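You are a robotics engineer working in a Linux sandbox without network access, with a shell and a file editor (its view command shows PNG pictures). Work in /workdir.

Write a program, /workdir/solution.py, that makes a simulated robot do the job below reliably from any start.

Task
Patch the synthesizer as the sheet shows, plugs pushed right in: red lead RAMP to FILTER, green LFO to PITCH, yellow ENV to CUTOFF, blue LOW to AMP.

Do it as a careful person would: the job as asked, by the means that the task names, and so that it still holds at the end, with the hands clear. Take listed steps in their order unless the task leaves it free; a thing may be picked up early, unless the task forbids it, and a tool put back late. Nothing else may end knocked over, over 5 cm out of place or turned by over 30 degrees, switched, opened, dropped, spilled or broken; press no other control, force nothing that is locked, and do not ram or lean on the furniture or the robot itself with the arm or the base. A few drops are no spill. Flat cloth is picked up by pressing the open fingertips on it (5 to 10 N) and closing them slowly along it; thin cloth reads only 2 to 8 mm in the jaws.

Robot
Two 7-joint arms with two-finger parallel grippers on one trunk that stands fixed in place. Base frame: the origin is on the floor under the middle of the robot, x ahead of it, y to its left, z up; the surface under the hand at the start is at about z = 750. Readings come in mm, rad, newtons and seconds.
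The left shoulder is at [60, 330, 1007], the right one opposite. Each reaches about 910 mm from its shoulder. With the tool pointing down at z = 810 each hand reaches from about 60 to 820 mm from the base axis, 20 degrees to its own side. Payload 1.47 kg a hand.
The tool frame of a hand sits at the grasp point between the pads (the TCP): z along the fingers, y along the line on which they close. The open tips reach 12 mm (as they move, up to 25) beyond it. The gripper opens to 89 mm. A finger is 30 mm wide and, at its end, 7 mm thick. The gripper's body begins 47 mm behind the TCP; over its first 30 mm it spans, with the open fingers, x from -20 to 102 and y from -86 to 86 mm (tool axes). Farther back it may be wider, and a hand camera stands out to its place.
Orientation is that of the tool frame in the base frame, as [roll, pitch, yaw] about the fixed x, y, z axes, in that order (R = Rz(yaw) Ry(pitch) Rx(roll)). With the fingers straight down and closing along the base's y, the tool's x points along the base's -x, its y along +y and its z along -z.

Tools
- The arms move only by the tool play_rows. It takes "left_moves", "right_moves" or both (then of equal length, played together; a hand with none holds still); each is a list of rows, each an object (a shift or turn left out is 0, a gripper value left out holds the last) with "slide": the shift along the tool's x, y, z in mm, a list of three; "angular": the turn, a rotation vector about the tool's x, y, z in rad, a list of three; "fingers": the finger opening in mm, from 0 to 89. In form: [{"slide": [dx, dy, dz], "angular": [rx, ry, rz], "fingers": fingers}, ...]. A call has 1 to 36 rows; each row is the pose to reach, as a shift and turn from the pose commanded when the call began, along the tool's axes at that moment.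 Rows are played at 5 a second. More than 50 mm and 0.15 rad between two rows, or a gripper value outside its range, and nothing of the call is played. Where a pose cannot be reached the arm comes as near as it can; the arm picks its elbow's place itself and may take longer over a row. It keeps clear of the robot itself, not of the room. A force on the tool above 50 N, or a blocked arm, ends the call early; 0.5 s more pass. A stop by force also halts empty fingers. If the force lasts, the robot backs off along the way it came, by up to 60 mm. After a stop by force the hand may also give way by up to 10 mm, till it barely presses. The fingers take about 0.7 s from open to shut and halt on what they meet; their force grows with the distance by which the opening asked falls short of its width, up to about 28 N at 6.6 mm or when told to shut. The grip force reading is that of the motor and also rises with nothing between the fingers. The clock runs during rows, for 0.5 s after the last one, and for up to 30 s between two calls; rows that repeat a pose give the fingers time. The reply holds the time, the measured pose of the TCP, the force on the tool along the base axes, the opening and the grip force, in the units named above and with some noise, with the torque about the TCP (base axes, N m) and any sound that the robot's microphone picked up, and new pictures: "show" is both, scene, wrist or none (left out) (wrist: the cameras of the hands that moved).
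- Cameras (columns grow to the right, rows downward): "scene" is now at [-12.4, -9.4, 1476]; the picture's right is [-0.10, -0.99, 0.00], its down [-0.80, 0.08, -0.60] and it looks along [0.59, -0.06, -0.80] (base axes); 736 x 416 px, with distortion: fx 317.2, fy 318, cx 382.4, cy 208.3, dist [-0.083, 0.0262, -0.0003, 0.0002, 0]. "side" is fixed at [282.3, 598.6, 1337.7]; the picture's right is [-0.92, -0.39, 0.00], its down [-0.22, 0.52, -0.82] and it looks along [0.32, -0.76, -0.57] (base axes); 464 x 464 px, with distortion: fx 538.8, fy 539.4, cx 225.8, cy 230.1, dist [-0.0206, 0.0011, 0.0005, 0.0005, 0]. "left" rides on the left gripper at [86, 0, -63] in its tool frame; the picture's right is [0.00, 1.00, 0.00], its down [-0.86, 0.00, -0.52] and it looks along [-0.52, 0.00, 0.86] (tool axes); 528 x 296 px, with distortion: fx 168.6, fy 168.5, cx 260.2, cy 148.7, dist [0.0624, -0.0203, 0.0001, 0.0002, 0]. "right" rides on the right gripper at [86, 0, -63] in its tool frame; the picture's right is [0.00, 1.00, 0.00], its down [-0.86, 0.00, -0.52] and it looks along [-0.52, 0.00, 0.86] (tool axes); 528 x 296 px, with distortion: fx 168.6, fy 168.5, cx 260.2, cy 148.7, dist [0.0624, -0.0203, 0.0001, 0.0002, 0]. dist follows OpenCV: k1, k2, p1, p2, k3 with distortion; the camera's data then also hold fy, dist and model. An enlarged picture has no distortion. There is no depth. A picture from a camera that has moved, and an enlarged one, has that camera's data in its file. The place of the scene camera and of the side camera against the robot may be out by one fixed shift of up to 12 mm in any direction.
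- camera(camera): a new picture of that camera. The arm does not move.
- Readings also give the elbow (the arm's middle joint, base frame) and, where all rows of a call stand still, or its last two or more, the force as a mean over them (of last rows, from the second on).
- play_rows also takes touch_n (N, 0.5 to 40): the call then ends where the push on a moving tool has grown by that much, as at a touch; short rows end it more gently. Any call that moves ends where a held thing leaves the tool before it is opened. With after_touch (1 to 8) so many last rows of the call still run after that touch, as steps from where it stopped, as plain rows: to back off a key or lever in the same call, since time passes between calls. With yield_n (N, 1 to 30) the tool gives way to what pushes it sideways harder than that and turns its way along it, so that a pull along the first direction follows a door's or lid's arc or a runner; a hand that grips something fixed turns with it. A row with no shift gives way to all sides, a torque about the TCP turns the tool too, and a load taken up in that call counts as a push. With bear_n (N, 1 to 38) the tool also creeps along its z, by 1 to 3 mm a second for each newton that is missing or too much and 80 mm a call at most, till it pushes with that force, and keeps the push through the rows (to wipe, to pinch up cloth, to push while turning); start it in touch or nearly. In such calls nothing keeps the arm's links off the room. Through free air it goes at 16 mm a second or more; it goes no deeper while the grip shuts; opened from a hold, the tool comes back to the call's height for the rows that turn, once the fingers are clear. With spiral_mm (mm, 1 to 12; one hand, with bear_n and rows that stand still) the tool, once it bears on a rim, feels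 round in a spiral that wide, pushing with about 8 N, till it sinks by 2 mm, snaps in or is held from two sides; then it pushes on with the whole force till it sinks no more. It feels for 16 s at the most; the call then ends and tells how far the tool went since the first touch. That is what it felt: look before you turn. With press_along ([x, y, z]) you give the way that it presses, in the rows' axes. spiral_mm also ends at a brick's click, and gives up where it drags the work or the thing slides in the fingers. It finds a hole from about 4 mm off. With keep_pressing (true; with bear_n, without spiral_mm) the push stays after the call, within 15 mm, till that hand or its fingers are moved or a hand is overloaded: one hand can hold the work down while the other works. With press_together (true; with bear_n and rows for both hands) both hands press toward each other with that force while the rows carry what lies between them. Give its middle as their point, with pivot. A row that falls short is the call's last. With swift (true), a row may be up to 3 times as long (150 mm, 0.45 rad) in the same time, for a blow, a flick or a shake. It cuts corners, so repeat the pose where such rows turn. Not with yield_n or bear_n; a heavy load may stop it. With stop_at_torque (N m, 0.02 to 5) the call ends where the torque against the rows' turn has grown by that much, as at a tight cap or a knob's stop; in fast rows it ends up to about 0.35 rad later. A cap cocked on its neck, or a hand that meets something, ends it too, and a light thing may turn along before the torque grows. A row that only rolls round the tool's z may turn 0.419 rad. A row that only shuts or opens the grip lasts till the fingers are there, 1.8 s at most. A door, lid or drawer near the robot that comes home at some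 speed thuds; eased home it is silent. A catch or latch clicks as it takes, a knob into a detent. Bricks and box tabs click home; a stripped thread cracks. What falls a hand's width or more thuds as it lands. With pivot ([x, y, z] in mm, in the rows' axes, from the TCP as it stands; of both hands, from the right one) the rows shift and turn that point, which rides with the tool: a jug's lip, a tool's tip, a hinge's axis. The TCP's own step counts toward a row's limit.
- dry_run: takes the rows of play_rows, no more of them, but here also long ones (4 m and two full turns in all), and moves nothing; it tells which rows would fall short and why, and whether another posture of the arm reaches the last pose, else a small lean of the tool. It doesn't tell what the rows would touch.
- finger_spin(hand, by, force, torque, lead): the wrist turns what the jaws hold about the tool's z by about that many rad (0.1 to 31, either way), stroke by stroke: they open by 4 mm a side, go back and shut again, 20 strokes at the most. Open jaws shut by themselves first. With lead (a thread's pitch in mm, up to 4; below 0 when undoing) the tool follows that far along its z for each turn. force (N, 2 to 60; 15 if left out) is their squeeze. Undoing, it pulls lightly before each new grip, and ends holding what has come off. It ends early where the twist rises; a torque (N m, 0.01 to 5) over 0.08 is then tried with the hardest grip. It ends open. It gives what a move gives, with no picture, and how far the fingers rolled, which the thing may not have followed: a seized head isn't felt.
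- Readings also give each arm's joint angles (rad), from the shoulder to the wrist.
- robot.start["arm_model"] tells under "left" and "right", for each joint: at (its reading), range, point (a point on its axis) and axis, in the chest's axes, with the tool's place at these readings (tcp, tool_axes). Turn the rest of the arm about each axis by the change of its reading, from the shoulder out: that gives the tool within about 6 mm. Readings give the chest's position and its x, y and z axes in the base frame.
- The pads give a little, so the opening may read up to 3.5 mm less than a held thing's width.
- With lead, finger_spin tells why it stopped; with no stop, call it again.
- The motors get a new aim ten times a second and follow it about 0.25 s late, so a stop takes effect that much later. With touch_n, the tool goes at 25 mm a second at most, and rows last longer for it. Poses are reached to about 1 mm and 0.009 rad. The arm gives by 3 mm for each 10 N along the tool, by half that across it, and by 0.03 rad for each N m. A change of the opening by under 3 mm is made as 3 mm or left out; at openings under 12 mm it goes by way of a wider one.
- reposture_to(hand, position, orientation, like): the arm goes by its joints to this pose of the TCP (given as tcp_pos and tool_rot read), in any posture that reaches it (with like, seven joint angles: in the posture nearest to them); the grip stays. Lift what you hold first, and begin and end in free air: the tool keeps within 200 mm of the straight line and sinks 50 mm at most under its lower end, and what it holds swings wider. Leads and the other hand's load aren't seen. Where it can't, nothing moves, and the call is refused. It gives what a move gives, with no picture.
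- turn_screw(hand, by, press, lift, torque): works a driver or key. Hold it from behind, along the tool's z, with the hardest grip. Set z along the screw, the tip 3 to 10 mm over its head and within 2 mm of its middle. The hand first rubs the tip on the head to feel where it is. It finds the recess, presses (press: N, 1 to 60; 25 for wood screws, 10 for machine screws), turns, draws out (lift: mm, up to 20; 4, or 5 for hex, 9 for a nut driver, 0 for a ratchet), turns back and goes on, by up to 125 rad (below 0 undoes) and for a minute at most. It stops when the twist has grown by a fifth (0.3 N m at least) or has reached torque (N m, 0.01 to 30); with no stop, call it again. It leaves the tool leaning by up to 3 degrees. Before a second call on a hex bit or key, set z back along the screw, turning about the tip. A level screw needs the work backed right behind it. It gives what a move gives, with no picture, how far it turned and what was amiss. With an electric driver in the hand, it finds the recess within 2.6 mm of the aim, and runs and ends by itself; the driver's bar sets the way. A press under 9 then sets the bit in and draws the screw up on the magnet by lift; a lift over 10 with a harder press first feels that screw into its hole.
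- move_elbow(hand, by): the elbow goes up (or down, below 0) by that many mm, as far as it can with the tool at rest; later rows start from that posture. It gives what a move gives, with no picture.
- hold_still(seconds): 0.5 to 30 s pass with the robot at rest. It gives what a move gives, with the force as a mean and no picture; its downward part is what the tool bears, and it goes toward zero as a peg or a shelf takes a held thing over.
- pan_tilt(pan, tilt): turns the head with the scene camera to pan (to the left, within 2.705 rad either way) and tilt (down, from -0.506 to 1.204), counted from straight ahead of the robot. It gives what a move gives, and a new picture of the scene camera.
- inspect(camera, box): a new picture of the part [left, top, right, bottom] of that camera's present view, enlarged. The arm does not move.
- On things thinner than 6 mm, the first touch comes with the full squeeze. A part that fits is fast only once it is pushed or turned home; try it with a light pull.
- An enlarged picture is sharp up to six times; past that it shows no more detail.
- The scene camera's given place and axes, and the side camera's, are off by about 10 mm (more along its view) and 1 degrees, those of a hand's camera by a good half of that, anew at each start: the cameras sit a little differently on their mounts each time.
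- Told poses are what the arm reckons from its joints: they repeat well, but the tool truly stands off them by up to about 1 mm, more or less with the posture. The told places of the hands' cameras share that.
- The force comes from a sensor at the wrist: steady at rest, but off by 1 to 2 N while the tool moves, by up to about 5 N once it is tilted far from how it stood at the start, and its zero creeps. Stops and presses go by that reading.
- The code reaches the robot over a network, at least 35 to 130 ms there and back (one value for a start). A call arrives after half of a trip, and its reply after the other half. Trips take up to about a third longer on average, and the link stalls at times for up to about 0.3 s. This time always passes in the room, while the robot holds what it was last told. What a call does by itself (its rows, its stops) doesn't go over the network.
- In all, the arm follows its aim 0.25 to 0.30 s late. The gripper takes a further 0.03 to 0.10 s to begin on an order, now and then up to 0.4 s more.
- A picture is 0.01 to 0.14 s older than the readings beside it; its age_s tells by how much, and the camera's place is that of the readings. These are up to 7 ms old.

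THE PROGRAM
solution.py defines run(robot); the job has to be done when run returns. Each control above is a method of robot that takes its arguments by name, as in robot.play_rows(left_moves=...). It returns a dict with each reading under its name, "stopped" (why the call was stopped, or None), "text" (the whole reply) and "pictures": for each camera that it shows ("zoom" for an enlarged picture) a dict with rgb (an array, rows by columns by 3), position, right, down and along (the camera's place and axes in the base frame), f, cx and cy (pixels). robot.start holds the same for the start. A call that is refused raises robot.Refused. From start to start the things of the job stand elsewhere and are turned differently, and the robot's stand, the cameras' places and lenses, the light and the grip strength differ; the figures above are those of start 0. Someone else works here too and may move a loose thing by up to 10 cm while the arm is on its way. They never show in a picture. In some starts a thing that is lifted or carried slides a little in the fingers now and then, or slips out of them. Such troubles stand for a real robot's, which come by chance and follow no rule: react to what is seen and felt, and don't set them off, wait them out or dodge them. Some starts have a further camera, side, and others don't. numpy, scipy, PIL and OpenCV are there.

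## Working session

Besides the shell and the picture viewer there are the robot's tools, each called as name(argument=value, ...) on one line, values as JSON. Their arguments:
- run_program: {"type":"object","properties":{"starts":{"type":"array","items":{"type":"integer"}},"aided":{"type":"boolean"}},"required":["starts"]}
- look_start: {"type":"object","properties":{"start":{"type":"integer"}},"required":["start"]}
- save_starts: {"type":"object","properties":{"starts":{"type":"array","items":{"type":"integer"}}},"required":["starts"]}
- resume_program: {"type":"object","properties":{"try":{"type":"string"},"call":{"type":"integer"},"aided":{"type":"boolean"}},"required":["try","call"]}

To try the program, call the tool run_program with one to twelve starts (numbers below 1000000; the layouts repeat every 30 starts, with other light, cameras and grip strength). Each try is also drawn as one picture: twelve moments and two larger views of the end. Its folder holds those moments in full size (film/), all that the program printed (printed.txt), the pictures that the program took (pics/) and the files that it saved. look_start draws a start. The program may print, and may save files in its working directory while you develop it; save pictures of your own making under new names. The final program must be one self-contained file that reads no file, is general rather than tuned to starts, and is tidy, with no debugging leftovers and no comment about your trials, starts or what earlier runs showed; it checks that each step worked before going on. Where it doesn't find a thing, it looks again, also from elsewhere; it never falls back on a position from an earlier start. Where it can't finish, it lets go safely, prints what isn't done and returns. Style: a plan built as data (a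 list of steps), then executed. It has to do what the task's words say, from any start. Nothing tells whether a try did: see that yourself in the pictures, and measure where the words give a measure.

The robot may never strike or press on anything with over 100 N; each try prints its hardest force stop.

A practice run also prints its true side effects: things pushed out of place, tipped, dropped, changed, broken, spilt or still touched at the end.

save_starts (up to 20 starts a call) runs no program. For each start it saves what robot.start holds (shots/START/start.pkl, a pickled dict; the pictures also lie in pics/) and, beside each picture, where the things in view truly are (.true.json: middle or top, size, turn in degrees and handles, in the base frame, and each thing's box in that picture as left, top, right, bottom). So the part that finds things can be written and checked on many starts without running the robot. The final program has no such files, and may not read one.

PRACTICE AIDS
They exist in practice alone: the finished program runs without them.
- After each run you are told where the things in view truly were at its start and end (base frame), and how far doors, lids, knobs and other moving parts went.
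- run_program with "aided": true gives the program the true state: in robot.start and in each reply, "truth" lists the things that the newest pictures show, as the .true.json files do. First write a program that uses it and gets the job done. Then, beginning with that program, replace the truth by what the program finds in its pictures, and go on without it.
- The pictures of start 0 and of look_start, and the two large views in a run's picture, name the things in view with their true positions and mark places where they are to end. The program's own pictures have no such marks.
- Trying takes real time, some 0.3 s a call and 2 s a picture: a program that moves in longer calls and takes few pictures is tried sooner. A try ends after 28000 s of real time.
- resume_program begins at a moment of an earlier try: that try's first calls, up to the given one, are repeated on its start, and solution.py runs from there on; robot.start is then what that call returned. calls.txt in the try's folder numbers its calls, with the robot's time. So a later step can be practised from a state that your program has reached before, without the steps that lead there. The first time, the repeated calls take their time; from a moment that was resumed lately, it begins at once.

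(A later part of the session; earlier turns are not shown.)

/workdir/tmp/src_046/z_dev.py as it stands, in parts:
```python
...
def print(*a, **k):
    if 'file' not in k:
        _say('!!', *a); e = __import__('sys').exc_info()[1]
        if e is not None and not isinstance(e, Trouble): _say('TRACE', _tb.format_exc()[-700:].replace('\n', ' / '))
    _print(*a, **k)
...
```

```bash
cd /workdir; cat src/g_job.py
```

```text
# ---------------------------------------------------------------- ways to hold a plug

Move = namedtuple("Move", "colour jack partner tied")  # partner: the lead's other jack; tied: its plug is in
Grip = namedtuple("Grip", "lean start roll opening depth")
Grasp = namedtuple("Grasp", "cost hand plug grip direct")  # direct: the plug can be pushed in from this grip

PAD_START = 5.0  # from the plug's shoulder to the pads
# Leans in degrees, with their costs. A plug held by one end of its barrel can only be put elsewhere.
LEANS = {9: 0.0, 15: 0.2, 3: 0.5, 21: 0.8, -12: 1.0, -25: 2.0, 180: 1.0, 195: 1.5}
HOLDS = [(lean, PAD_START, cost) for lean, cost in LEANS.items()] + list(product((0, 180), (-20.0, 17.0), (3.0,)))
RELEASE = 24.0   # the opening that lets go of a seated plug
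HANG = 1210.0    # the height of the hand at which a lead hangs free
DETOUR = 7.0     # the cost of putting a plug down to take it anew
HOVER = 95.0     # the height over its seat from which a plug is aimed
FIRM = 28.0      # the force that pushes a plug home
GIVE = 28.0      # the arm gives by less than this under that force
TETHER = 285.0   # how far a held plug's boot may go from that of the seated one
RUN_IN = {110.0: 0.0, 65.0: 2.0, 0.0: 6.0}  # lengths of the level way to the place over a jack, with their costs


def held_with(grip):
    return plug_in_hand(grip.lean, grip.depth, grip.start)


def grip_pose(grip, plug):
    level = np.cross(plug.tail, UP) * np.sign(np.cos(grip.lean))
    return pose_for(held_with(grip), plug, turn(plug.tail * grip.roll) @ level)


def grip_chain(grip, plug):
    """Two poses from which the hand's camera sees a plug from either side, and the pose that grips it."""
    pos, rot = grip_pose(grip, plug)
    return [(pos + rot @ [0, aside, -125], rot) for aside in (35, -35)] + [(pos, rot)]


def grips_for(plug, boxes, floor):
    """For each hold the grip that stands clearest of the things around a plug, with its cost."""
    for lean, start, cost in HOLDS:
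        ways = []
        for roll, opening, depth in product((0, 10, -10), (28, 20), (6.0, 3.5)):
            grip = Grip(lean * DEG, start, roll * DEG, opening, depth)
            pos, rot = grip_pose(grip, plug)
            points = placed(hull(opening), pos + np.outer((0, 20, 50), UP), rot)
            gap = gaps(points, boxes).min()
            if gap > 0.5 and points[..., 2].min() > floor:
                ways.append((abs(roll) / 10 + (28 - opening) / 10 + (6 - depth) / 2 + max(7 - gap, 0) / 2, grip))
        if ways:
            yield min(ways)[0] + cost, min(ways)[1]


def forward(rot):
    """The level direction in which the fingers point."""
    return unit(rot[:, 2] * [1, 1, 0])


def way_out(rot):
    """The shift that takes the open fingers off a seated plug."""
    return 12 * UP - 32 * forward(rot)


def loop_side(move):
    """The azimuth on the panel toward which a lead's loop should fall: to the back, or else to the left."""
    side = np.cross(UP, JACKS[move.jack] - JACKS[move.partner])
    return azimuth_of(side * np.sign(side @ [1, 0.3, 0]))


def measure_plug(silhouettes, guesses, bench):
    """The loose plug that several views show near the first of the guesses that has one."""
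    def fitted(guess):
        fit, _ = fit_plug(silhouettes, guess, lying_on(underside(guess), 10.0, 0.4))
        for level in (bench.panel.table, bench.panel.z):
            if level - 8 < underside(fit) < level + 4:
                fit, _ = fit_plug(silhouettes, fit, lying_on(level, 0.2, 0.2))
        return fit

    for first in map(fitted, guesses):
        plug = max(first, fitted(end_for_end(first)), key=lambda fit: sum(s.likeness(fit) for s in silhouettes))
        seated = any(dist(middle(plug), middle(bench.socket(jack))) < 2 * RADIUS for jack in bench.seated)
        if not seated and sum(silhouette.likeness(plug) > LIKE_A_PLUG for silhouette in silhouettes) >= 2:
            return plug
    raise Trouble("the hand's camera does not show the plug where it was seen")


def plug_beside(silhouettes, spotted, plug):
    """The lead's other plug, in a list, if several views agree that it is among the spotted ones."""
    def likeness(other):
        return np.mean([silhouette.likeness(other) for silhouette in silhouettes])

    likely = [other for other in spotted if apart(other, plug) and likeness(other) > LIKE_A_PLUG]
    return sorted(likely, key=likeness)[-1:]


def measure_held(silhouette, plug, across):
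    """The plug that the hand's camera shows between the pads, near the one expected; they close along `across`."""
    def doubts(fit):
        shift = middle(fit) - middle(plug)
        return [shift @ across, fit.tail @ across / 0.03, *(shift / 3), *((fit.tail - plug.tail) / 0.3)]
    return fit_plug([silhouette], plug, doubts)[0]


# ---------------------------------------------------------------- the job

class Job:
    """The robot at its bench, and the things it can do there.

    misses holds the places and hands of grasps that failed, refusals the jacks and finger directions of
    pushes that failed, laid the far ends laid out so far, and blocked the jacks that a cord may lie on.
    """

    WHOLE_TABLE = around(np.array([560.0, 0.0, 780.0]), 300, 520)
    # Looks at the panel for a hand's camera: azimuths (as for the left hand), tilts, and the distance.
    STATIONS = [((-75, -60, -45), (70, 60), 250), ((-90, -60, -30), (5, 15, 25), 210), ((45, 30, 15), (60, 50), 230)]

    def __init__(self, robot):
        self.link, self.scene, self.pans = Link(robot), None, cycle((0.0, -0.25, 0.25))
        self.hands = [Hand(self.link, side) for side in SIDES]
        right = self.hands[1]
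        self.bench = Bench(wall=min(right.read("elbow")[1] - 72, right.arm.point[1, 1] - 135))
        self.ready, self.misses, self.refusals, self.laid, self.blocked = False, [], [], [], set()

    def other(self, hand):
        return self.hands[hand is self.hands[0]]

    def boxes(self, hand):
        """All that this hand has to keep clear of."""
        return self.bench.obstacles() + self.other(hand).boxes()

    def among_loops(self, pos, rot):
        """A cost for poses in which a hand may hook the loop of a seated lead."""
        return np.maximum(-gaps(placed(Hand.COARSE, pos, rot), self.bench.loops()).min(1), 0) / 12

    def go(self, hand, chains, costs=None, extra=None):
        """Take a hand to the first pose of the best chain of poses, and give that chain's index."""
        costs = np.zeros(len(chains)) if costs is None else costs
        return hand.travel(chains, costs, self.boxes(hand), extra or self.among_loops)

    def park(self, hand):
        """Take an empty hand up and aside, out of the other arm's way and the scene camera's view of the table."""
        place = np.array([340.0, hand.sign * 345.0, 1130.0])
        if dist(hand.pose[0], place) > 20:
            self.rise(hand)
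            hand.travel([[(place, tool_axes(0, 0))]], [0.0], self.boxes(hand), self.among_loops, elbow_out=460.0)

    def rise(self, hand):
        """Take a hand up above the table and the leads' loops; if it hooks one, draw it out and go on."""
        height = TABLE_Z + (CASE_HEIGHT + LOOP + 30 if self.bench.seated else 200)
        for _ in range(3):
            pos = hand.pose[0]
            if pos[2] > height - 10 or not hand.shift((height - pos[2]) * UP, touch=GENTLE):
                return
            hand.shift(-25 * UP, touch=GENTLE)
            hand.shift(-50 * hand.pose[1][:, 2], touch=GENTLE)

    # ---- looking

    def find_panel(self):
        """Search the whole table for the panel; give a view of the table and one of the panel.

        Where the leads hide too much of it from the scene camera, a hand's camera looks from above.
        """
        panel, wide = self.bench.panel, self.scene.look(self.WHOLE_TABLE)
        pose = panel.search(wide, np.array([580.0, 0.0, 0.0]), 330, 40 * DEG)
        if pose is None:
            raise Trouble("the synthesizer is not in view")
        close = self.scene.look(panel.outline(35, pose))
        sighting = panel.sight(close, pose[:3], 60)
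        if sighting is None and panel.calibrated:
            hand, view = self.look_down(panel.to_base(np.zeros(3), pose), 400, 150)
            self.park(hand)
            sighting = panel.sight(view, pose[:3], 25)
        if sighting is None:
            raise Trouble("the synthesizer's jacks are not in view")
        panel.pose = sighting[0]
        return wide, close

    def views_around(self, hand):
        """Views of the panel from several sides, by a hand's camera."""
        panel = self.bench.panel
        for azimuths, tilts, distance in self.STATIONS:
            ways = list(product(enumerate(azimuths), enumerate(tilts)))
            axes = [tool_axes(panel.yaw + hand.sign * azimuth * DEG, tilt * DEG) for (_, azimuth), (_, tilt) in ways]
            self.go(hand, [[hand.camera.aim(panel.to_base([-20, 0, 0]), distance, rot)] for rot in axes],
                    [(i + j) / 2 for (i, _), (j, _) in ways])
            yield hand.camera.look(panel.outline(25))
        self.park(hand)

    def calibrate(self):
        """Look at the panel from all sides, and fit the cameras' mountings to its known pattern."""
        bench = self.bench
        panel = bench.panel = Panel()
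        picture = self.link.call("pan_tilt", pan=next(self.pans), tilt=0.9)["pictures"]["scene"]
        self.scene = Camera(self.link, "scene", picture)
        wide, close = self.find_panel()
        bench.wall = panel.pose[1] - WALL_AWAY
        bench.find_leads(wide)
        seen = [(close, panel.sight(close, panel.pose, 15))]
        views = [view for hand in self.hands for view in self.views_around(hand)]
        poses = [sighting[0] for view in views if (sighting := panel.sight(view, panel.pose, 90))]
        panel.pose = np.median(poses or [panel.pose], 0)
        seen += [(view, panel.sight(view, panel.pose, 25)) for view in views]
        for stage in range(3):
            if stage:
                seen = [(view, panel.sight(view, panel.pose, 15)) for view, _ in seen]
            sightings = [(view, *sighting[1:]) for view, sighting in seen if sighting]
            counts = Counter(view.camera for view, _, _ in sightings)
            if not counts[self.scene] or min(counts[hand.camera] for hand in self.hands) < 2:
                raise Trouble("the panel was seen too seldom to calibrate the cameras")
            if panel.calibrate(sightings) > panel.TOLERANCE:
                raise Trouble("the views of the panel do not agree")
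            if stage == 1:
                panel.learn(sightings)
        bench.edge, bench.wall = panel.pose[:2] - (EDGE_AWAY, WALL_AWAY)
        self.ready = True

    def survey(self):
        """See where the synthesizer and the leads are and which plugs are in.

        If that fails while the panel is still bare, the cameras are to be calibrated anew.
        """
        bench, self.ready = self.bench, bool(self.bench.entered)
        wide, close = self.find_panel()
        bench.check_seated(close)
        bench.find_leads(wide)
        self.ready = True

    def take_stock(self):
        """Open the hands, take them clear and look at the table."""
        for hand in self.hands:
            self.set_down(hand, hand.pose[0] * [1, 1, 0] + TABLE_Z * UP, hand.pose[1])
            if not 18 < hand.read("opening") < 40:
                hand.grip(30)
            self.park(hand)
        if self.ready:
            self.survey()

    def look_down(self, target, height, size):
        """Look straight down at a place with the hand that gets there best; give that hand and the view."""
        def effort(hand):
            chains = [[pose] for pose in hand.camera.above(target, height)]
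            return hand.efforts(chains, self.boxes(hand)).min() - hand.sign * self.bench.panel.to_panel(target)[1] / 100

        hand = min(self.hands, key=effort)
        self.park(self.other(hand))
        poses = hand.camera.above(target, height)
        self.go(hand, [[pose] for pose in poses])
        return hand, hand.camera.look(around(target, size))

    def seek(self, colour):
        """Look round the synthesizer from above for a loose plug; give the likeliest."""
        bench, spotted = self.bench, []
        for x, y in ((-60, 0), (60, 190), (60, -190), (-220, 190), (-220, -190)):
            target = bench.panel.to_base([x, y, -CASE_HEIGHT])
            hand, view = self.look_down(target, 400, 190)
            spotted += [(likeness, plug) for likeness, plug in bench.spot(Silhouette(view, colour, target))
                        if dist(plug.shoulder, target) < 260]
            if any(likeness > LIKE_A_PLUG for likeness, _ in spotted):
                break
        self.park(hand)
        if not spotted:
            raise Trouble(f"no loose {colour} plug is to be seen")
        return max(spotted, key=lambda item: item[0])[1]

    # ---- planning

    def seats(self, held, move):
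        """Poses that seat a held plug and leave the fingers a way out: their costs, and chains that lead to them.

        A lead's loop falls ahead of the hand that brings its second plug, and should not cover a jack still needed.
        """
        bench, costs, chains = self.bench, [], []
        case, things = bench.case() + bench.furniture(), bench.things(bench.socket(move.jack))
        things += plug_boxes(bench.socket(move.partner)) * move.tied
        loop_weight = (3 if move.tied else 0.5) * (move.colour != PATCH[-1][0])
        for azimuth in np.arange(-105, 106, 7.5) * DEG:
            pos, rot = pose_for(held, bench.socket(move.jack), heading(bench.panel.yaw + azimuth - np.pi / 2))
            points = placed(hull(RELEASE), pos + np.outer((0, 0.5, 1), way_out(rot)), rot)
            gap = min(gaps(points, things).min(), 3 * gaps(points, case).min())
            if gap > 2:
                refused = sum(jack == move.jack and way @ forward(rot) > 0.9 for jack, way in self.refusals)
                astray = max(abs(azimuth - loop_side(move)) - 40 * DEG, 0)
                costs.append(max(12 - gap, 0) / 4 + loop_weight * astray + min(refused, 2))
                chains.append([(pos + HOVER * UP, rot), (pos, rot)])
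        return np.array(costs), chains

    def seat_cost(self, hand, lean, move):
        """The cost of going on to the jack with a plug held at this lean; DETOUR at the most."""
        costs, chains = self.seats(plug_in_hand(lean, 6.0, PAD_START), move)
        return min([DETOUR, *(costs + hand.efforts(chains, self.bench.obstacles()))])

    def missed(self, plug):
        """The hands that have failed to take this plug."""
        return [hand for place, hand in self.misses if dist(place, middle(plug)) < 18]

    def best_grasp(self, hands, plugs, move):
        """The best way for one of the hands to take one of the plugs, straight to the jack if it can; or None.

        A lead that may run under the synthesizer is left to the hand on its side, so that the other can help.
< truncated lines 300-516 >
...- arm + swing @ arm, swing @ rot
            if hand.slide(*goal, step=12.0, touch=force):
                hand.shift(-15 * UP)
                return True
            if hand.pose[0][2] < pos[2] + 5:
                break
        return False

    def hold_case(self, hand, end):
        """Take the synthesizer's cheek on this hand's side by its front or back end."""
        panel = self.bench.panel
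        rot, outward = tool_axes(panel.yaw + np.pi, 0), np.sign(end) * heading(panel.yaw)
        pos = panel.to_base([end, hand.sign * CHEEK_Y, -14]) + 25 * outward
        self.go(hand, [[(pos + 110 * UP, rot), (pos, rot)]])
        hand.feel_to(pos, rot)
        if not hand.slide(pos - 18 * outward, rot, step=1.5, touch=2.0) or not 7 < hand.grip(0) < 14:
            raise Trouble("the hand found no hold on the synthesizer's cheek")
        return outward

    def tip_case(self, hand, end):
        """Tip the synthesizer's front or back up with the other hand; tell whether this one's lead came free."""
        helper = self.other(hand)
        outward, (pos, rot) = self.hold_case(helper, end), helper.pose
        try:
            for _ in range(3):
                helper.shift(12 * UP, step=2.0)
                if not self.raise_lead(hand, GENTLE):
                    return True
            return False
        finally:
            helper.slide(pos - 3 * UP, rot, step=2.0)
            helper.grip(30)
            helper.shift(15 * outward)
            self.park(helper)

    def lift(self, hand, move):
        """Lift the held plug, and with it a lead that has no end in a jack; tell whether that needed no hard pull.

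        A hard pull may drag the synthesizer, so it is left till gentle ones have failed at both plugs.
        """
        taken_at = hand.pose
        try:
            if move.tied:
                toward = unit(self.bench.boot(move.partner) - hand.pose[0])
                caught = hand.shift(100 * UP + 20 * toward, step=12.0, touch=GENTLE)
            else:
                caught = (self.raise_lead(hand, GENTLE)
                          and not any(self.tip_case(hand, end) for end in (CASE_FRONT, CASE_BACK)))
            if caught and (move.tied or len(self.misses) < 4 or self.raise_lead(hand, 3 * GENTLE)):
                raise Trouble("the cord is caught")
        except Trouble:
            self.set_down(hand, *taken_at)
            raise
        return not caught

    # ---- carrying

    def tether(self, hand, move):
        """A cost for poses that would pull on the lead's other end, or turn the held plug's boot down."""
        ends = [(spine(end, [-PIN - 20])[0], CORD - 30) for end in self.bench.loose[move.colour][:1]]
        if move.tied:
            ends = [(self.bench.boot(move.partner), TETHER)]

        def cost(pos, rot):
            boot, tail = placed(spine(hand.held, [BARREL + BOOT]), pos, rot)[:, 0], rot @ hand.held.tail
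            pull = sum(np.maximum(dist(boot, end) - length, 0) for end, length in ends)
            return pull / 8 + 3 * np.maximum(-tail[:, 2] - 0.2, 0)
        return cost

    def hanging_from(self, hand):
        """A cost for poses from which the hanging lead would drag on the table or sweep over the synthesizer."""
        top = LOOP if self.bench.seated else 25
        zones = self.bench.things() + [self.bench.panel.box((-110, -150, -60), (110, 150, top))]

        def cost(pos, rot):
            cord = placed(spine(hand.held, [90]), pos, rot) - np.outer((150, 280, 400), UP)
            return np.maximum(30 - gaps(cord, zones).min(1), 0) / 30 + np.maximum(HANG - 50 - pos[:, 2], 0) / 20
        return cost

    def lay_out(self, hand, move):
        """Lay the hanging lead's far end on the free table, with its tail toward the jack."""
        self.bench.loose[move.colour] = []
        costs, chains, ends = self.layings(hand, hand.held, move)
        best = self.go(hand, chains, costs, self.hanging_from(hand))
        hand.play([{}] * 8)
        for pose in chains[best][1:]:
            hand.slide(*pose, step=15.0)
        self.bench.loose[move.colour] = [ends[best]]
        self.laid.append((move.colour, ends[best].shoulder))

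    def carry(self, hand, move):
        """Bring the held plug upright over its jack.

        A lead's second plug comes in level, so that the hand does not press down the loops of the other leads.
        """
        (costs, seats), tether = self.seats(hand.held, move), self.tether(hand, move)
        if not move.tied:
            costs = costs + self.across_cord(seats, self.bench.loose[move.colour][0].shoulder)
        if not move.tied or len(self.bench.seated) < 2:
            self.go(hand, seats, costs, tether)
            return
        chains = [[(pos - length * forward(rot), rot), (pos, rot), seat] for (pos, rot), seat in seats
                  for length in RUN_IN]
        best = self.go(hand, chains, np.add.outer(costs, list(RUN_IN.values())).ravel(),
                       lambda *pose: tether(*pose) + self.among_loops(*pose))
        hand.slide(*chains[best][1], step=12.0)

    def set_down(self, hand, pos, rot):
        """Lower the held plug to about this pose, till it touches, and let go."""
        if hand.held is not None:
            if hand.pose[0][2] > pos[2] + 60:
                hand.slide(pos + 50 * UP, rot, step=12.0, touch=GENTLE)
            if not hand.slide(pos - 5 * UP, rot, step=3.0, touch=GENTLE):
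                hand.shift((TABLE_Z - hand.pose[0][2]) * UP, step=3.0, touch=GENTLE)
            hand.shift(UP * 1.5)
            hand.grip(28)

    def put_down(self, hand, move):
        """Lay the held plug on the free table, easy to take again and with its cord unfolded, and let go."""
        if gaps(hand.pose[0], self.bench.loops()) < 0:
            hand.shift(-110 * hand.pose[1][:, 2], touch=GENTLE)
        bench, now, boot = self.bench, hand.plug, self.bench.boot(move.partner)
        plugs = [Plug(bench.panel.to_base([x, y, RADIUS - CASE_HEIGHT]), heading(azimuth * DEG))
                 for x, y, azimuth in product(range(-290, -49, 40), range(-320, 321, 40), (-35, 0, 35))]
        plugs = [plug for plug in plugs if gaps(spine(plug, (0, 45, 90)), bench.case()).min() > 40
                 and (not move.tied or dist(spine(plug, [BARREL + BOOT])[0], boot) < TETHER - 35)]
        away = np.array([dist(plug.shoulder, now.shoulder) / 200 + dist(plug.tail, now.tail) / 2 for plug in plugs])
        if move.tied:
            away += [3 * dist(plug.tail, heading(azimuth_of(boot - plug.shoulder))) for plug in plugs]
        for other in bench.loose[move.colour]:
            away += [abs(170 - dist(plug.shoulder, other.shoulder)) / 40 for plug in plugs]
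        near = np.argsort(away)[:80]
        plugs = [plugs[i] for i in near]
        costs = np.minimum(away[near] + self.lying_costs(plugs, move), 50)
        poses = [pose_for(hand.held, plug, np.cross(plug.tail, UP) * np.sign(hand.held.tail[0])) for plug in plugs]
        best = self.go(hand, [[(pos + 110 * UP, rot), (pos, rot)] for pos, rot in poses], costs,
                       self.tether(hand, move))
        self.set_down(hand, *poses[best])

    # ---- pushing in

    def sits_straight(self, hand, colour):
        """Whether the hand's camera shows a plug between the pads, and not clearly turned from how it was taken."""
        plug = hand.plug
        silhouette = Silhouette(hand.camera.look(around(middle(plug), 25, 25, 25)), colour, plug.shoulder)
        fits = [plug] + [measure_held(silhouette, way, hand.pose[1][:, 1]) for way in (plug, end_for_end(plug))]
        straight = max(silhouette.likeness(fit) for fit in fits if fit.tail @ plug.tail > np.cos(18 * DEG))
        return 0.3 < max(map(silhouette.likeness, fits)) < max(straight + 0.22, 0.8)

    def aim(self, hand, move):
        """See how the plug sits between the pads and where the jack is; give the pose that seats the plug.

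        After a failed try the synthesizer has just been surveyed anew, so a jack out of sight is then felt for.
        """
        place, (pos, rot) = self.bench.socket(move.jack).shoulder, hand.pose
        tried = move.jack in dict(self.refusals)
        self.refusals.append((move.jack, forward(rot)))
        if not self.sits_straight(hand, move.colour):
            raise Trouble(f"the {move.colour} plug has turned between the pads")
        for aside in (0, -7, 7):
            if aside:
                hand.slide(pos + aside * rot[:, 1] - 15 * UP, rot)
            view = hand.camera.look(around(place, 55))
            if min(Silhouette(view, colour, place).depth(place[None])[0] for colour in COLOURS) < 12:
                self.blocked.add(move.jack)
            seen = self.bench.panel.see_jack(view, move.jack)
            if seen is not None:
                return pose_for(hand.held, Plug(seen, UP), rot[:, 1])
        if not (tried or move.jack in self.blocked):
            raise Trouble(f"the {move.jack} jack is not where it was")
        return pose_for(hand.held, Plug(place, UP), rot[:, 1])

    def find_hole(self, hand, pos, rot):
        """Feel the pin's tip into the jack, so lightly that the plug does not turn between the pads."""
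        def inside():
            return hand.pose[0][2] - pos[2] < PIN - 7

        for aside in (0, 6, -6):
            start = pos + aside * forward(rot)
            hand.slide(start + (PIN + 5) * UP, rot, step=4.0, touch=GENTLE)
            hand.slide(start + 15 * UP, rot, step=0.8, touch=3.0)
            if inside() or hand.press(GENTLE, 7) or inside():
                return True
            hand.shift(6 * UP)
        return False

    def snaps(self, hand, pos):
        """Push the plug down firmly, feeling its way and then straight; tell whether it was heard to snap home."""
        if hand.pose[0][2] > pos[2] + 14:
            hand.press(FIRM - 3, 5)
            if self.link.heard("snap"):
                return True
        hand.shift((pos[2] - GIVE - hand.pose[0][2]) * UP, step=1.0, touch=FIRM)
        return self.link.heard("snap")

    def push_home(self, hand, pos, colour):
        """Push the plug right in. If it stops short, it may be askew or a cord under a finger: grip it anew, higher."""
        if self.snaps(hand, pos):
            return True
        if not 0 < hand.pose[0][2] - pos[2] < PIN - 9 or not self.sits_straight(hand, colour):
            return False
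        plug, higher = hand.plug, hand.pose[0] + 7 * UP
        hand.grip(RELEASE - 4)
        hand.shift(15 * UP, step=5.0)
        hand.slide(higher, step=5.0)
        self.shut_on(hand, plug)
        return self.snaps(hand, pos + 7 * UP)

    def let_go(self, hand):
        """Open the fingers round a seated plug and draw them off it."""
        hand.grip(RELEASE)
        hand.shift(way_out(hand.pose[1]), step=8.0)
        hand.shift(3 * way_out(hand.pose[1]) + 60 * UP, touch=GENTLE)

    def insert(self, hand, move):
        """Put the held plug into the jack below it, and let go."""
        bench, (pos, rot) = self.bench, self.aim(hand, move)
        bench.entered[move.jack] = move.colour
        try:
            free = not hand.slide(pos + (PIN + 12) * UP, rot, step=12.0, touch=1.5 * GENTLE)
            home = free and self.find_hole(hand, pos, rot) and self.push_home(hand, pos, move.colour)
        except Trouble:
            self.let_go(hand)
            raise
        if not home:
            hand.shift(40 * UP, step=4.0)
            hand.slide(pos + 110 * UP, rot)
            bench.vacate(move.jack)
            raise Trouble(f"the {move.colour} plug did not snap into {move.jack}")
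        bench.seated[move.jack] = move.colour
        bench.home.add(move.jack)
        self.refusals.pop()
        self.blocked.discard(move.jack)
        self.let_go(hand)

    def take_lead(self, move):
        """Take hold of a lead; give the hand, the move that is now due, and whether the hand can go on to its jack.

        A plug that is in its jack but not right in comes out first. If no loose plug can be gripped,
        the lead is to be laid out anew, held by its seated plug or by its cord.
        """
        loose = self.bench.loose
        if move.jack in self.bench.seated:
            return self.unplug(move), move, False
        if not (loose[move.colour] or move.tied):
            loose[move.colour] = [self.seek(move.colour)]
        grasp = self.best_grasp(self.hands, [plug for plug in loose[move.colour] if len(self.missed(plug)) < 2], move)
        if grasp is not None:
            return grasp.hand, move, self.pick_up(grasp, move)
        if not move.tied:
            return self.take_cord(move.colour), move, False
        move = Move(move.colour, move.partner, move.jack, False)
        return self.unplug(move), move, True

    def plug_in(self, colour, jack, partner):
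        """Put a plug of a lead into a jack, or do what has to come first; its other plug belongs into partner."""
        if jack in self.blocked and jack not in self.bench.seated:
            return self.clear_jack(jack)
        hand, move, direct = self.take_lead(Move(colour, jack, partner, partner in self.bench.seated))
        try:
            gently = self.lift(hand, move)
            if not move.tied:
                self.lay_out(hand, move)
            self.misses.clear()
            if direct and gently:
                self.carry(hand, move)
                self.insert(hand, move)
        finally:
            if hand.held is not None:
                self.put_down(hand, move)

    def is_in(self, colour, jack, partner):
        return jack in self.bench.home

    def is_calibrated(self):
        return self.ready


# ---------------------------------------------------------------- the plan

Step = namedtuple("Step", "text act is_done arguments")
ATTEMPTS = 16


def make_plan():
    """The leads in their order. The jack in the front row comes first: it leaves the far end well clear of the case."""
    plan = [Step("calibrate the cameras on the synthesizer's panel", Job.calibrate, Job.is_calibrated, ())]
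    for colour, back, front in PATCH:
        plan += [Step(f"push a {colour} plug into {jack}", Job.plug_in, Job.is_in, (colour, jack, partner))
                 for jack, partner in ((front, back), (back, front))]
    return plan


def run(robot):
    """Carry out the first step that is not done, till all are; a step that fails is tried again."""
    job, plan, attempts = Job(robot), make_plan(), Counter()
    todo = plan
    while todo and attempts[todo[0]] <= ATTEMPTS:
        try:
            job.take_stock()
            todo = [step for step in plan if not step.is_done(job, *step.arguments)]
            if todo and attempts[todo[0]] < ATTEMPTS:
                todo[0].act(job, *todo[0].arguments)
        except (Trouble, ValueError, IndexError, cv2.error) as trouble:
            print(f"{todo[0].text}: {trouble}")
        attempts.update(todo[:1])
    print("Not done: " + "; ".join(step.text for step in todo) if todo else "The synthesizer is patched.")
```

```bash
cd /workdir; dev/mk.sh src/z_dev.py
```

```text
1926 solution.py
```

run_program(starts=[1055], aided=true)

```text
start 1055: the program ran to its end; ended at 775 s after 331 calls; force stops 0; side effects: none; picture: runs/048_start1055/film.png
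truly, at the start (base frame, mm): red patch lead middle [623.0, 289.0, 753.0]; red plug middle [494.0, 316.0, 757.0], turned 87.0 degrees; red plug middle [492.0, 274.0, 757.0], turned 87.0 degrees; green patch lead middle [610.0, 141.0, 753.0]; green plug middle [481.0, 117.0, 757.0], turned 109.0 degrees; green plug middle [495.0, 78.0, 757.0], turned 110.0 degrees; yellow patch lead middle [631.0, -131.0, 753.0]; yellow plug middle [501.0, -97.0, 757.0], turned 93.0 degrees; yellow plug middle [504.0, -139.0, 757.0], turned 94.0 degrees; blue patch lead middle [736.0, -340.0, 753.0]; blue plug middle [627.0, -267.0, 757.0], turned 65.0 degrees; blue plug middle [609.0, -306.0, 757.0], turned 66.0 degrees; synthesizer tune knob middle [738.0, 95.0, 814.0], turned to 135.0 degrees (shut 0.0, open 270.0); patch synthesizer middle [672.0, 19.0, 779.0], turned -97.0 degrees; synthesizer speed knob middle [731.0, 39.0, 814.0], turned to 135.0 degrees (shut 0.0, open 270.0); synthesizer decay knob middle [724.0, -16.0, 814.0], turned to 135.0 degrees (shut 0.0, open 270.0)
truly, at the end (base frame, mm): red patch lead middle [686.0, 27.0, 884.0]; red plug middle [628.0, 68.0, 813.0], turned 14.0 degrees; red plug middle [682.0, 106.0, 813.0], turned 23.0 degrees; green patch lead middle [667.0, 63.0, 929.0]; green plug middle [670.0, 17.0, 813.0], turned 22.0 degrees; green plug middle [634.0, 113.0, 813.0], turned 19.0 degrees; yellow patch lead middle [691.0, 14.0, 898.0]; yellow plug middle [664.0, -27.0, 813.0], turned 119.0 degrees; yellow plug middle [617.0, -21.0, 813.0], turned -177.0 degrees; blue patch lead middle [664.0, -12.0, 903.0]; blue plug middle [611.0, -66.0, 813.0], turned -178.0 degrees; blue plug middle [659.0, -72.0, 812.0], turned -96.0 degrees
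truly, parts that move: synthesizer tune knob turns from 0 (shut) to 270 (open) degrees: 135 at the start, 135 to 135 on the way, 135 at the end; synthesizer speed knob turns from 0 (shut) to 270 (open) degrees: 135 at the start, 135 to 135 on the way, 135 at the end; synthesizer decay knob turns from 0 (shut) to 270 (open) degrees: 135 at the start, 135 to 135 on the way, 135 at the end; synthesizer level knob turns from 0 (shut) to 270 (open) degrees: 135 at the start, 135 to 135 on the way, 135 at the end
The synthesizer is patched.
```

```bash
cd /workdir; cat > solution.py <<'EOF'
def run(robot):
    s = robot.start
    print(s.get("stopped")); print(s.get("text")[:1500])
    robot.camera(camera="scene")
    robot.camera(camera="left")
EOF
```

```text
(no output)
```

resume_program(try="047_start1055", call=160, aided=true)

```text
start 1055: the program ran to its end; ended at 366 s after 2 calls; force stops 0; side effects: none; picture: runs/049_start1055/film.png
truly, at the start (base frame, mm): red patch lead middle [623.0, 289.0, 753.0]; red plug middle [494.0, 316.0, 757.0], turned 87.0 degrees; red plug middle [492.0, 274.0, 757.0], turned 87.0 degrees; green patch lead middle [610.0, 141.0, 753.0]; green plug middle [481.0, 117.0, 757.0], turned 109.0 degrees; green plug middle [495.0, 78.0, 757.0], turned 110.0 degrees; yellow patch lead middle [631.0, -131.0, 753.0]; yellow plug middle [501.0, -97.0, 757.0], turned 93.0 degrees; yellow plug middle [504.0, -139.0, 757.0], turned 94.0 degrees; blue patch lead middle [736.0, -340.0, 753.0]; blue plug middle [627.0, -267.0, 757.0], turned 65.0 degrees; blue plug middle [609.0, -306.0, 757.0], turned 66.0 degrees; synthesizer tune knob middle [738.0, 95.0, 814.0], turned to 135.0 degrees (shut 0.0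, open 270.0); patch synthesizer middle [672.0, 19.0, 779.0], turned -97.0 degrees; synthesizer speed knob middle [731.0, 39.0, 814.0], turned to 135.0 degrees (shut 0.0, open 270.0); synthesizer decay knob middle [724.0, -16.0, 814.0], turned to 135.0 degrees (shut 0.0, open 270.0)
truly, at the end (base frame, mm): red patch lead middle [642.0, 56.0, 847.0]; red plug middle [682.0, 107.0, 813.0], turned -96.0 degrees; red plug middle [629.0, 68.0, 813.0], turned 12.0 degrees; green patch lead middle [589.0, 28.0, 834.0]; green plug middle [484.0, 100.0, 758.0], turned 3.0 degrees; green plug middle [635.0, 112.0, 813.0], turned 13.0 degrees; yellow patch lead middle [631.0, -131.0, 753.0]; yellow plug middle [501.0, -97.0, 757.0], turned 92.0 degrees; yellow plug middle [504.0, -139.0, 757.0], turned 94.0 degrees; blue patch lead middle [736.0, -340.0, 753.0]; blue plug middle [627.0, -267.0, 757.0], turned 65.0 degrees; blue plug middle [609.0, -306.0, 757.0], turned 66.0 degrees; patch synthesizer middle [671.0, 17.0, 779.0], turned -97.0 degrees; synthesizer speed knob middle [730.0, 38.0, 814.0], turned to 135.0 degrees (shut 0.0, open 270.0); synthesizer decay knob middle [723.0, -18.0, 814.0], turned to 135.0 degrees (shut 0.0, open 270.0); synthesizer tune knob middle [737.0, 94.0, 814.0], turned to 135.0 degrees (shut 0.0, open 270.0)
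truly, parts that move: synthesizer tune knob turns from 0 (shut) to 270 (open) degrees: 135 at the start, 135 to 135 on the way, 135 at the end; synthesizer speed knob turns from 0 (shut) to 270 (open) degrees: 135 at the start, 135 to 135 on the way, 135 at the end; synthesizer decay knob turns from 0 (shut) to 270 (open) degrees: 135 at the start, 135 to 135 on the way, 135 at the end; synthesizer level knob turns from 0 (shut) to 270 (open) degrees: 135 at the start, 135 to 135 on the way, 135 at the end
None
time: 365.6
left_tcp_pos: [502.6, 49.5, 902.2]
left_tool_rot: [-3.138, 0.155, -0.494]
left_wrist_force: [0.0, -0.4, 0.0]
left_mean force: [-0.03, -0.28, -0.03]
left_wrist_torque: [0.05, 0.0, -0.02]
left_opening: 23.7
left_grasp_force: 0.0
left_joint angles: [0.71, 0.361, -0.171, 1.74, 0.07, 1.201, 0.021]
left_elbow: [181.1, 238.0, 1263.2]
right_tcp_pos: [340.0, -345.0, 1130.3]
right_tool_rot: [3.138, 0.0, 0.0]
right_wrist_force: [0.7, 0.7, -0.1]
right_mean force: [0.66, 0.75, -0.08]
right_wrist_torque: [-0.11, 0.09, -0.01]
right_opening: 29.9
right_grasp_force: 0.0
right_joint angles: [0.459, -0.682, -0.309, 2.124, -0.197, 1.676, 0.194]
right_elbow: [-64.0, -409.1, 1266.1]
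left joints allow a turn about the tool's z of: [3.142, -3.142]
chest position: [-0.1, -0.0, 1007.1]
chest axes: [[1.0, 0.0, 0.0], [0.0, 1.0, 0.0], [0.0, 0.0, 1.0]]
head pan, tilt: [0.0, 0.902]
```

resume_program(try="047_start1055", call=266, aided=true)

```text
start 1055: the program ran to its end; ended at 612 s after 2 calls; force stops 1, the hardest at 50 N; side effects: yellow patch b is still touched; picture: runs/050_start1055/film.png
truly, at the start (base frame, mm): red patch lead middle [623.0, 289.0, 753.0]; red plug middle [494.0, 316.0, 757.0], turned 87.0 degrees; red plug middle [492.0, 274.0, 757.0], turned 87.0 degrees; green patch lead middle [610.0, 141.0, 753.0]; green plug middle [481.0, 117.0, 757.0], turned 109.0 degrees; green plug middle [495.0, 78.0, 757.0], turned 110.0 degrees; yellow patch lead middle [631.0, -131.0, 753.0]; yellow plug middle [501.0, -97.0, 757.0], turned 93.0 degrees; yellow plug middle [504.0, -139.0, 757.0], turned 94.0 degrees; blue patch lead middle [736.0, -340.0, 753.0]; blue plug middle [627.0, -267.0, 757.0], turned 65.0 degrees; blue plug middle [609.0, -306.0, 757.0], turned 66.0 degrees; synthesizer tune knob middle [738.0, 95.0, 814.0], turned to 135.0 degrees (shut 0.0, open 270.0); patch synthesizer middle [672.0, 19.0, 779.0], turned -97.0 degrees; synthesizer speed knob middle [731.0, 39.0, 814.0], turned to 135.0 degrees (shut 0.0, open 270.0); synthesizer decay knob middle [724.0, -16.0, 814.0], turned to 135.0 degrees (shut 0.0, open 270.0)
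truly, at the end (base frame, mm): red patch lead middle [625.0, 63.0, 839.0]; red plug middle [683.0, 108.0, 813.0], turned -97.0 degrees; red plug middle [629.0, 70.0, 813.0], turned 11.0 degrees; green patch lead middle [651.0, 56.0, 933.0]; green plug middle [671.0, 19.0, 813.0], turned 21.0 degrees; green plug middle [636.0, 114.0, 813.0], turned 12.0 degrees; yellow patch lead middle [675.0, 36.0, 888.0]; yellow plug middle [617.0, -20.0, 813.0], turned -175.0 degrees; yellow plug middle [665.0, -26.0, 813.0], turned -80.0 degrees; blue patch lead middle [736.0, -340.0, 753.0]; blue plug middle [627.0, -267.0, 757.0], turned 65.0 degrees; synthesizer level knob middle [715.0, -72.0, 814.0], turned to 135.0 degrees (shut 0.0, open 270.0); synthesizer decay knob middle [723.0, -17.0, 814.0], turned to 135.0 degrees (shut 0.0, open 270.0); patch synthesizer middle [671.0, 19.0, 779.0], turned -98.0 degrees; synthesizer speed knob middle [730.0, 39.0, 814.0], turned to 135.0 degrees (shut 0.0, open 270.0); synthesizer tune knob middle [738.0, 94.0, 814.0], turned to 135.0 degrees (shut 0.0, open 270.0)
truly, parts that move: synthesizer tune knob turns from 0 (shut) to 270 (open) degrees: 135 at the start, 135 to 135 on the way, 135 at the end; synthesizer speed knob turns from 0 (shut) to 270 (open) degrees: 135 at the start, 135 to 135 on the way, 135 at the end; synthesizer decay knob turns from 0 (shut) to 270 (open) degrees: 135 at the start, 135 to 135 on the way, 135 at the end; synthesizer level knob turns from 0 (shut) to 270 (open) degrees: 135 at the start, 135 to 135 on the way, 135 at the end
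stopped in row 4 (right hand): it sank and bears again, or is held from two sides; the commanded pose is now the measured one
time: 612.3
left_tcp_pos: [339.8, 344.8, 1130.0]
left_tool_rot: [-3.141, 0.002, 0.0]
left_wrist_force: [0.3, 0.0, -0.8]
left_mean force: [0.0, 0.04, -0.74]
left_wrist_torque: [0.0, 0.04, 0.01]
left_opening: 29.9
left_grasp_force: 0.0
left_joint angles: [0.764, -0.764, -0.469, 2.112, -0.323, 1.73, 0.361]
left_elbow: [-44.9, 464.0, 1251.2]
right_tcp_pos: [657.8, -45.3, 831.2]
right_tool_rot: [-3.063, -1.477, 1.135]
right_wrist_force: [-1.6, 3.3, 4.9]
right_mean force: [-4.33, 1.27, 15.21]
right_wrist_torque: [-0.69, 0.19, -0.49]
right_opening: 14.0
right_grasp_force: 25.0
right_joint angles: [0.712, 0.932, -0.667, 1.861, 2.302, 1.59, -2.459]
right_elbow: [278.0, -185.1, 1148.1]
right joints allow a turn about the tool's z of: [5.585, -1.047]
the right tool went since the first touch: [0.4, 0.0, -19.8]
chest position: [-0.1, -0.0, 1007.1]
chest axes: [[1.0, 0.0, 0.0], [0.0, 1.0, 0.0], [0.0, 0.0, 1.0]]
head pan, tilt: [0.0, 0.902]
heard: snap
stops so far: 1, the hardest at 50 N
stopped in row 4 (right hand): it sank and bears again, or is held from two sides; the commanded pose is now the measured one
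```

resume_program(try="047_start1055", call=234, aided=true)

```text
start 1055: the program ran to its end; ended at 562 s after 2 calls; force stops 1, the hardest at 50 N; side effects: yellow patch a is still touched; synth is still touched; picture: runs/051_start1055/film.png
truly, at the start (base frame, mm): red patch lead middle [623.0, 289.0, 753.0]; red plug middle [494.0, 316.0, 757.0], turned 87.0 degrees; red plug middle [492.0, 274.0, 757.0], turned 87.0 degrees; green patch lead middle [610.0, 141.0, 753.0]; green plug middle [481.0, 117.0, 757.0], turned 109.0 degrees; green plug middle [495.0, 78.0, 757.0], turned 110.0 degrees; yellow patch lead middle [631.0, -131.0, 753.0]; yellow plug middle [501.0, -97.0, 757.0], turned 93.0 degrees; yellow plug middle [504.0, -139.0, 757.0], turned 94.0 degrees; blue patch lead middle [736.0, -340.0, 753.0]; blue plug middle [627.0, -267.0, 757.0], turned 65.0 degrees; blue plug middle [609.0, -306.0, 757.0], turned 66.0 degrees; synthesizer tune knob middle [738.0, 95.0, 814.0], turned to 135.0 degrees (shut 0.0, open 270.0); patch synthesizer middle [672.0, 19.0, 779.0], turned -97.0 degrees; synthesizer speed knob middle [731.0, 39.0, 814.0], turned to 135.0 degrees (shut 0.0, open 270.0); synthesizer decay knob middle [724.0, -16.0, 814.0], turned to 135.0 degrees (shut 0.0, open 270.0)
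truly, at the end (base frame, mm): red patch lead middle [623.0, 66.0, 835.0]; red plug middle [683.0, 108.0, 813.0], turned -97.0 degrees; red plug middle [629.0, 70.0, 813.0], turned 11.0 degrees; green patch lead middle [655.0, 55.0, 931.0]; green plug middle [671.0, 19.0, 813.0], turned 21.0 degrees; green plug middle [636.0, 114.0, 813.0], turned 12.0 degrees; yellow patch lead middle [568.0, 102.0, 780.0]; yellow plug middle [610.0, -20.0, 813.0], turned -180.0 degrees; yellow plug middle [463.0, 7.0, 757.0], turned 134.0 degrees; blue patch lead middle [736.0, -340.0, 753.0]; blue plug middle [627.0, -267.0, 757.0], turned 65.0 degrees; patch synthesizer middle [671.0, 19.0, 779.0], turned -98.0 degrees; synthesizer level knob middle [715.0, -72.0, 814.0], turned to 135.0 degrees (shut 0.0, open 270.0); synthesizer decay knob middle [723.0, -17.0, 814.0], turned to 135.0 degrees (shut 0.0, open 270.0); synthesizer speed knob middle [730.0, 39.0, 814.0], turned to 135.0 degrees (shut 0.0, open 270.0); synthesizer tune knob middle [738.0, 94.0, 814.0], turned to 135.0 degrees (shut 0.0, open 270.0)
truly, parts that move: synthesizer tune knob turns from 0 (shut) to 270 (open) degrees: 135 at the start, 135 to 135 on the way, 135 at the end; synthesizer speed knob turns from 0 (shut) to 270 (open) degrees: 135 at the start, 135 to 135 on the way, 135 at the end; synthesizer decay knob turns from 0 (shut) to 270 (open) degrees: 135 at the start, 135 to 135 on the way, 135 at the end; synthesizer level knob turns from 0 (shut) to 270 (open) degrees: 135 at the start, 135 to 135 on the way, 135 at the end
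stopped in row 4 (right hand): it sank and bears again, or is held from two sides; the commanded pose is now the measured one
time: 561.4
left_tcp_pos: [339.8, 344.7, 1130.1]
left_tool_rot: [-3.141, 0.002, 0.0]
left_wrist_force: [0.2, -0.4, -0.6]
left_mean force: [-0.05, -0.39, -0.18]
left_wrist_torque: [0.05, 0.03, 0.01]
left_opening: 29.9
left_grasp_force: 0.0
left_joint angles: [0.766, -0.764, -0.469, 2.112, -0.323, 1.73, 0.361]
left_elbow: [-44.9, 464.0, 1251.2]
right_tcp_pos: [610.5, -35.7, 824.1]
right_tool_rot: [3.042, -1.466, 1.676]
right_wrist_force: [-2.5, 1.4, 6.5]
right_mean force: [-2.31, 2.06, 12.22]
right_wrist_torque: [-0.71, 0.01, -0.29]
right_opening: 13.5
right_grasp_force: 25.0
right_joint angles: [0.017, 0.878, 0.115, 1.681, 1.536, 1.363, -2.562]
right_elbow: [319.0, -319.1, 1154.1]
right joints allow a turn about the tool's z of: [5.585, -0.349]
the right tool went since the first touch: [-2.0, 3.2, -38.0]
chest position: [-0.1, -0.0, 1007.1]
chest axes: [[1.0, 0.0, 0.0], [0.0, 1.0, 0.0], [0.0, 0.0, 1.0]]
head pan, tilt: [0.0, 0.902]
stops so far: 1, the hardest at 50 N
stopped in row 4 (right hand): it sank and bears again, or is held from two sides; the commanded pose is now the measured one
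```

```bash
cd /workdir; cat solution.py | head -8; cp tmp/final_047.py solution.py; cmp solution.py runs/047_start1055/solution.py && echo "restored: identical to run 047"; python3 -m py_compile solution.py; wc -l solution.py; ls runs | tail -5; ls runs/051_start1055 runs/051_start1055/pics; tail -12 runs/051_start1055/calls.txt; echo; tail -8 runs/050_start1055/calls.txt
```

```text
def run(robot):
    s = robot.start
    print(s.get("stopped")); print(s.get("text")[:1500])
    robot.camera(camera="scene")
    robot.camera(camera="left")
restored: identical to run 047
1841 solution.py
047_start1061
048_start1055
049_start1055
050_start1055
051_start1055
runs/051_start1055:
calls.txt
film
film.png
pics
printed.txt
solution.py

runs/051_start1055/pics:
281_scene.json
281_scene.png
282_left.json
282_left.png
225 524.0 s play_rows
226 526.0 s reposture_to
227 526.8 s play_rows
228 526.9 s inspect
229 527.0 s inspect
230 530.0 s play_rows
231 531.2 s play_rows
232 533.6 s play_rows
233 550.8 s play_rows
234 561.4 s play_rows
235 561.5 s camera
236 561.5 s camera

261 598.1 s inspect
262 601.2 s play_rows
263 602.4 s play_rows
264 605.2 s play_rows
265 608.7 s play_rows
266 612.3 s play_rows
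267 612.4 s camera
268 612.4 s camera
```

```bash
cd /workdir; cp runs/051_start1055/solution.py tmp/probe.py; cp tmp/probe.py solution.py
```

```text
(no output)
```

resume_program(try="047_start1055", call=203, aided=true)

```text
start 1055: the program ran to its end; ended at 452 s after 2 calls; force stops 1, the hardest at 50 N; side effects: yellow patch a is still touched; picture: runs/052_start1055/film.png
truly, at the start (base frame, mm): red patch lead middle [623.0, 289.0, 753.0]; red plug middle [494.0, 316.0, 757.0], turned 87.0 degrees; red plug middle [492.0, 274.0, 757.0], turned 87.0 degrees; green patch lead middle [610.0, 141.0, 753.0]; green plug middle [481.0, 117.0, 757.0], turned 109.0 degrees; green plug middle [495.0, 78.0, 757.0], turned 110.0 degrees; yellow patch lead middle [631.0, -131.0, 753.0]; yellow plug middle [501.0, -97.0, 757.0], turned 93.0 degrees; yellow plug middle [504.0, -139.0, 757.0], turned 94.0 degrees; blue patch lead middle [736.0, -340.0, 753.0]; blue plug middle [627.0, -267.0, 757.0], turned 65.0 degrees; blue plug middle [609.0, -306.0, 757.0], turned 66.0 degrees; synthesizer tune knob middle [738.0, 95.0, 814.0], turned to 135.0 degrees (shut 0.0, open 270.0); patch synthesizer middle [672.0, 19.0, 779.0], turned -97.0 degrees; synthesizer speed knob middle [731.0, 39.0, 814.0], turned to 135.0 degrees (shut 0.0, open 270.0); synthesizer decay knob middle [724.0, -16.0, 814.0], turned to 135.0 degrees (shut 0.0, open 270.0)
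truly, at the end (base frame, mm): red patch lead middle [622.0, 64.0, 837.0]; red plug middle [682.0, 107.0, 813.0], turned -97.0 degrees; red plug middle [629.0, 68.0, 813.0], turned 12.0 degrees; green patch lead middle [654.0, 53.0, 931.0]; green plug middle [671.0, 17.0, 813.0], turned 21.0 degrees; green plug middle [634.0, 113.0, 813.0], turned 12.0 degrees; yellow patch lead middle [632.0, -131.0, 758.0]; yellow plug middle [503.0, -99.0, 785.0], turned 91.0 degrees; yellow plug middle [504.0, -139.0, 757.0], turned 94.0 degrees; blue patch lead middle [736.0, -340.0, 753.0]; blue plug middle [627.0, -267.0, 757.0], turned 65.0 degrees; blue plug middle [609.0, -306.0, 757.0], turned 66.0 degrees; patch synthesizer middle [671.0, 17.0, 779.0], turned -97.0 degrees; synthesizer level knob middle [716.0, -73.0, 814.0], turned to 135.0 degrees (shut 0.0, open 270.0); synthesizer decay knob middle [723.0, -18.0, 814.0], turned to 135.0 degrees (shut 0.0, open 270.0); synthesizer speed knob middle [730.0, 38.0, 814.0], turned to 135.0 degrees (shut 0.0, open 270.0)
truly, parts that move: synthesizer tune knob turns from 0 (shut) to 270 (open) degrees: 135 at the start, 135 to 135 on the way, 135 at the end; synthesizer speed knob turns from 0 (shut) to 270 (open) degrees: 135 at the start, 135 to 135 on the way, 135 at the end; synthesizer decay knob turns from 0 (shut) to 270 (open) degrees: 135 at the start, 135 to 135 on the way, 135 at the end; synthesizer level knob turns from 0 (shut) to 270 (open) degrees: 135 at the start, 135 to 135 on the way, 135 at the end
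stopped in row 4 (right hand): the force on the tool changed by as much as was asked; the commanded pose now lies on the row's line, as far along as the tool got
time: 452.3
left_tcp_pos: [340.0, 344.7, 1129.5]
left_tool_rot: [3.14, 0.003, 0.0]
left_wrist_force: [0.0, -0.4, -0.3]
left_wrist_torque: [0.05, 0.0, -0.01]
left_opening: 23.7
left_grasp_force: 0.1
left_joint angles: [1.236, -0.981, -0.628, 2.079, -0.538, 1.894, 0.665]
left_elbow: [16.9, 548.1, 1204.9]
right_tcp_pos: [523.8, -98.5, 807.2]
right_tool_rot: [3.138, 0.143, 0.023]
right_wrist_force: [3.0, 0.1, -0.8]
right_wrist_torque: [-0.08, 0.05, 0.0]
right_opening: 14.0
right_grasp_force: 24.5
right_joint angles: [0.504, 0.461, -0.068, 1.888, 0.106, 0.93, 0.349]
right_elbow: [216.9, -247.9, 1246.0]
right joints allow a turn about the tool's z of: [3.316, -4.014]
chest position: [-0.1, -0.0, 1007.1]
chest axes: [[1.0, 0.0, 0.0], [0.0, 1.0, 0.0], [0.0, 0.0, 1.0]]
head pan, tilt: [0.0, 0.902]
stops so far: 1, the hardest at 50 N
stopped in row 4 (right hand): the force on the tool changed by as much as was asked; the commanded pose now lies on the row's line, as far along as the tool got
```

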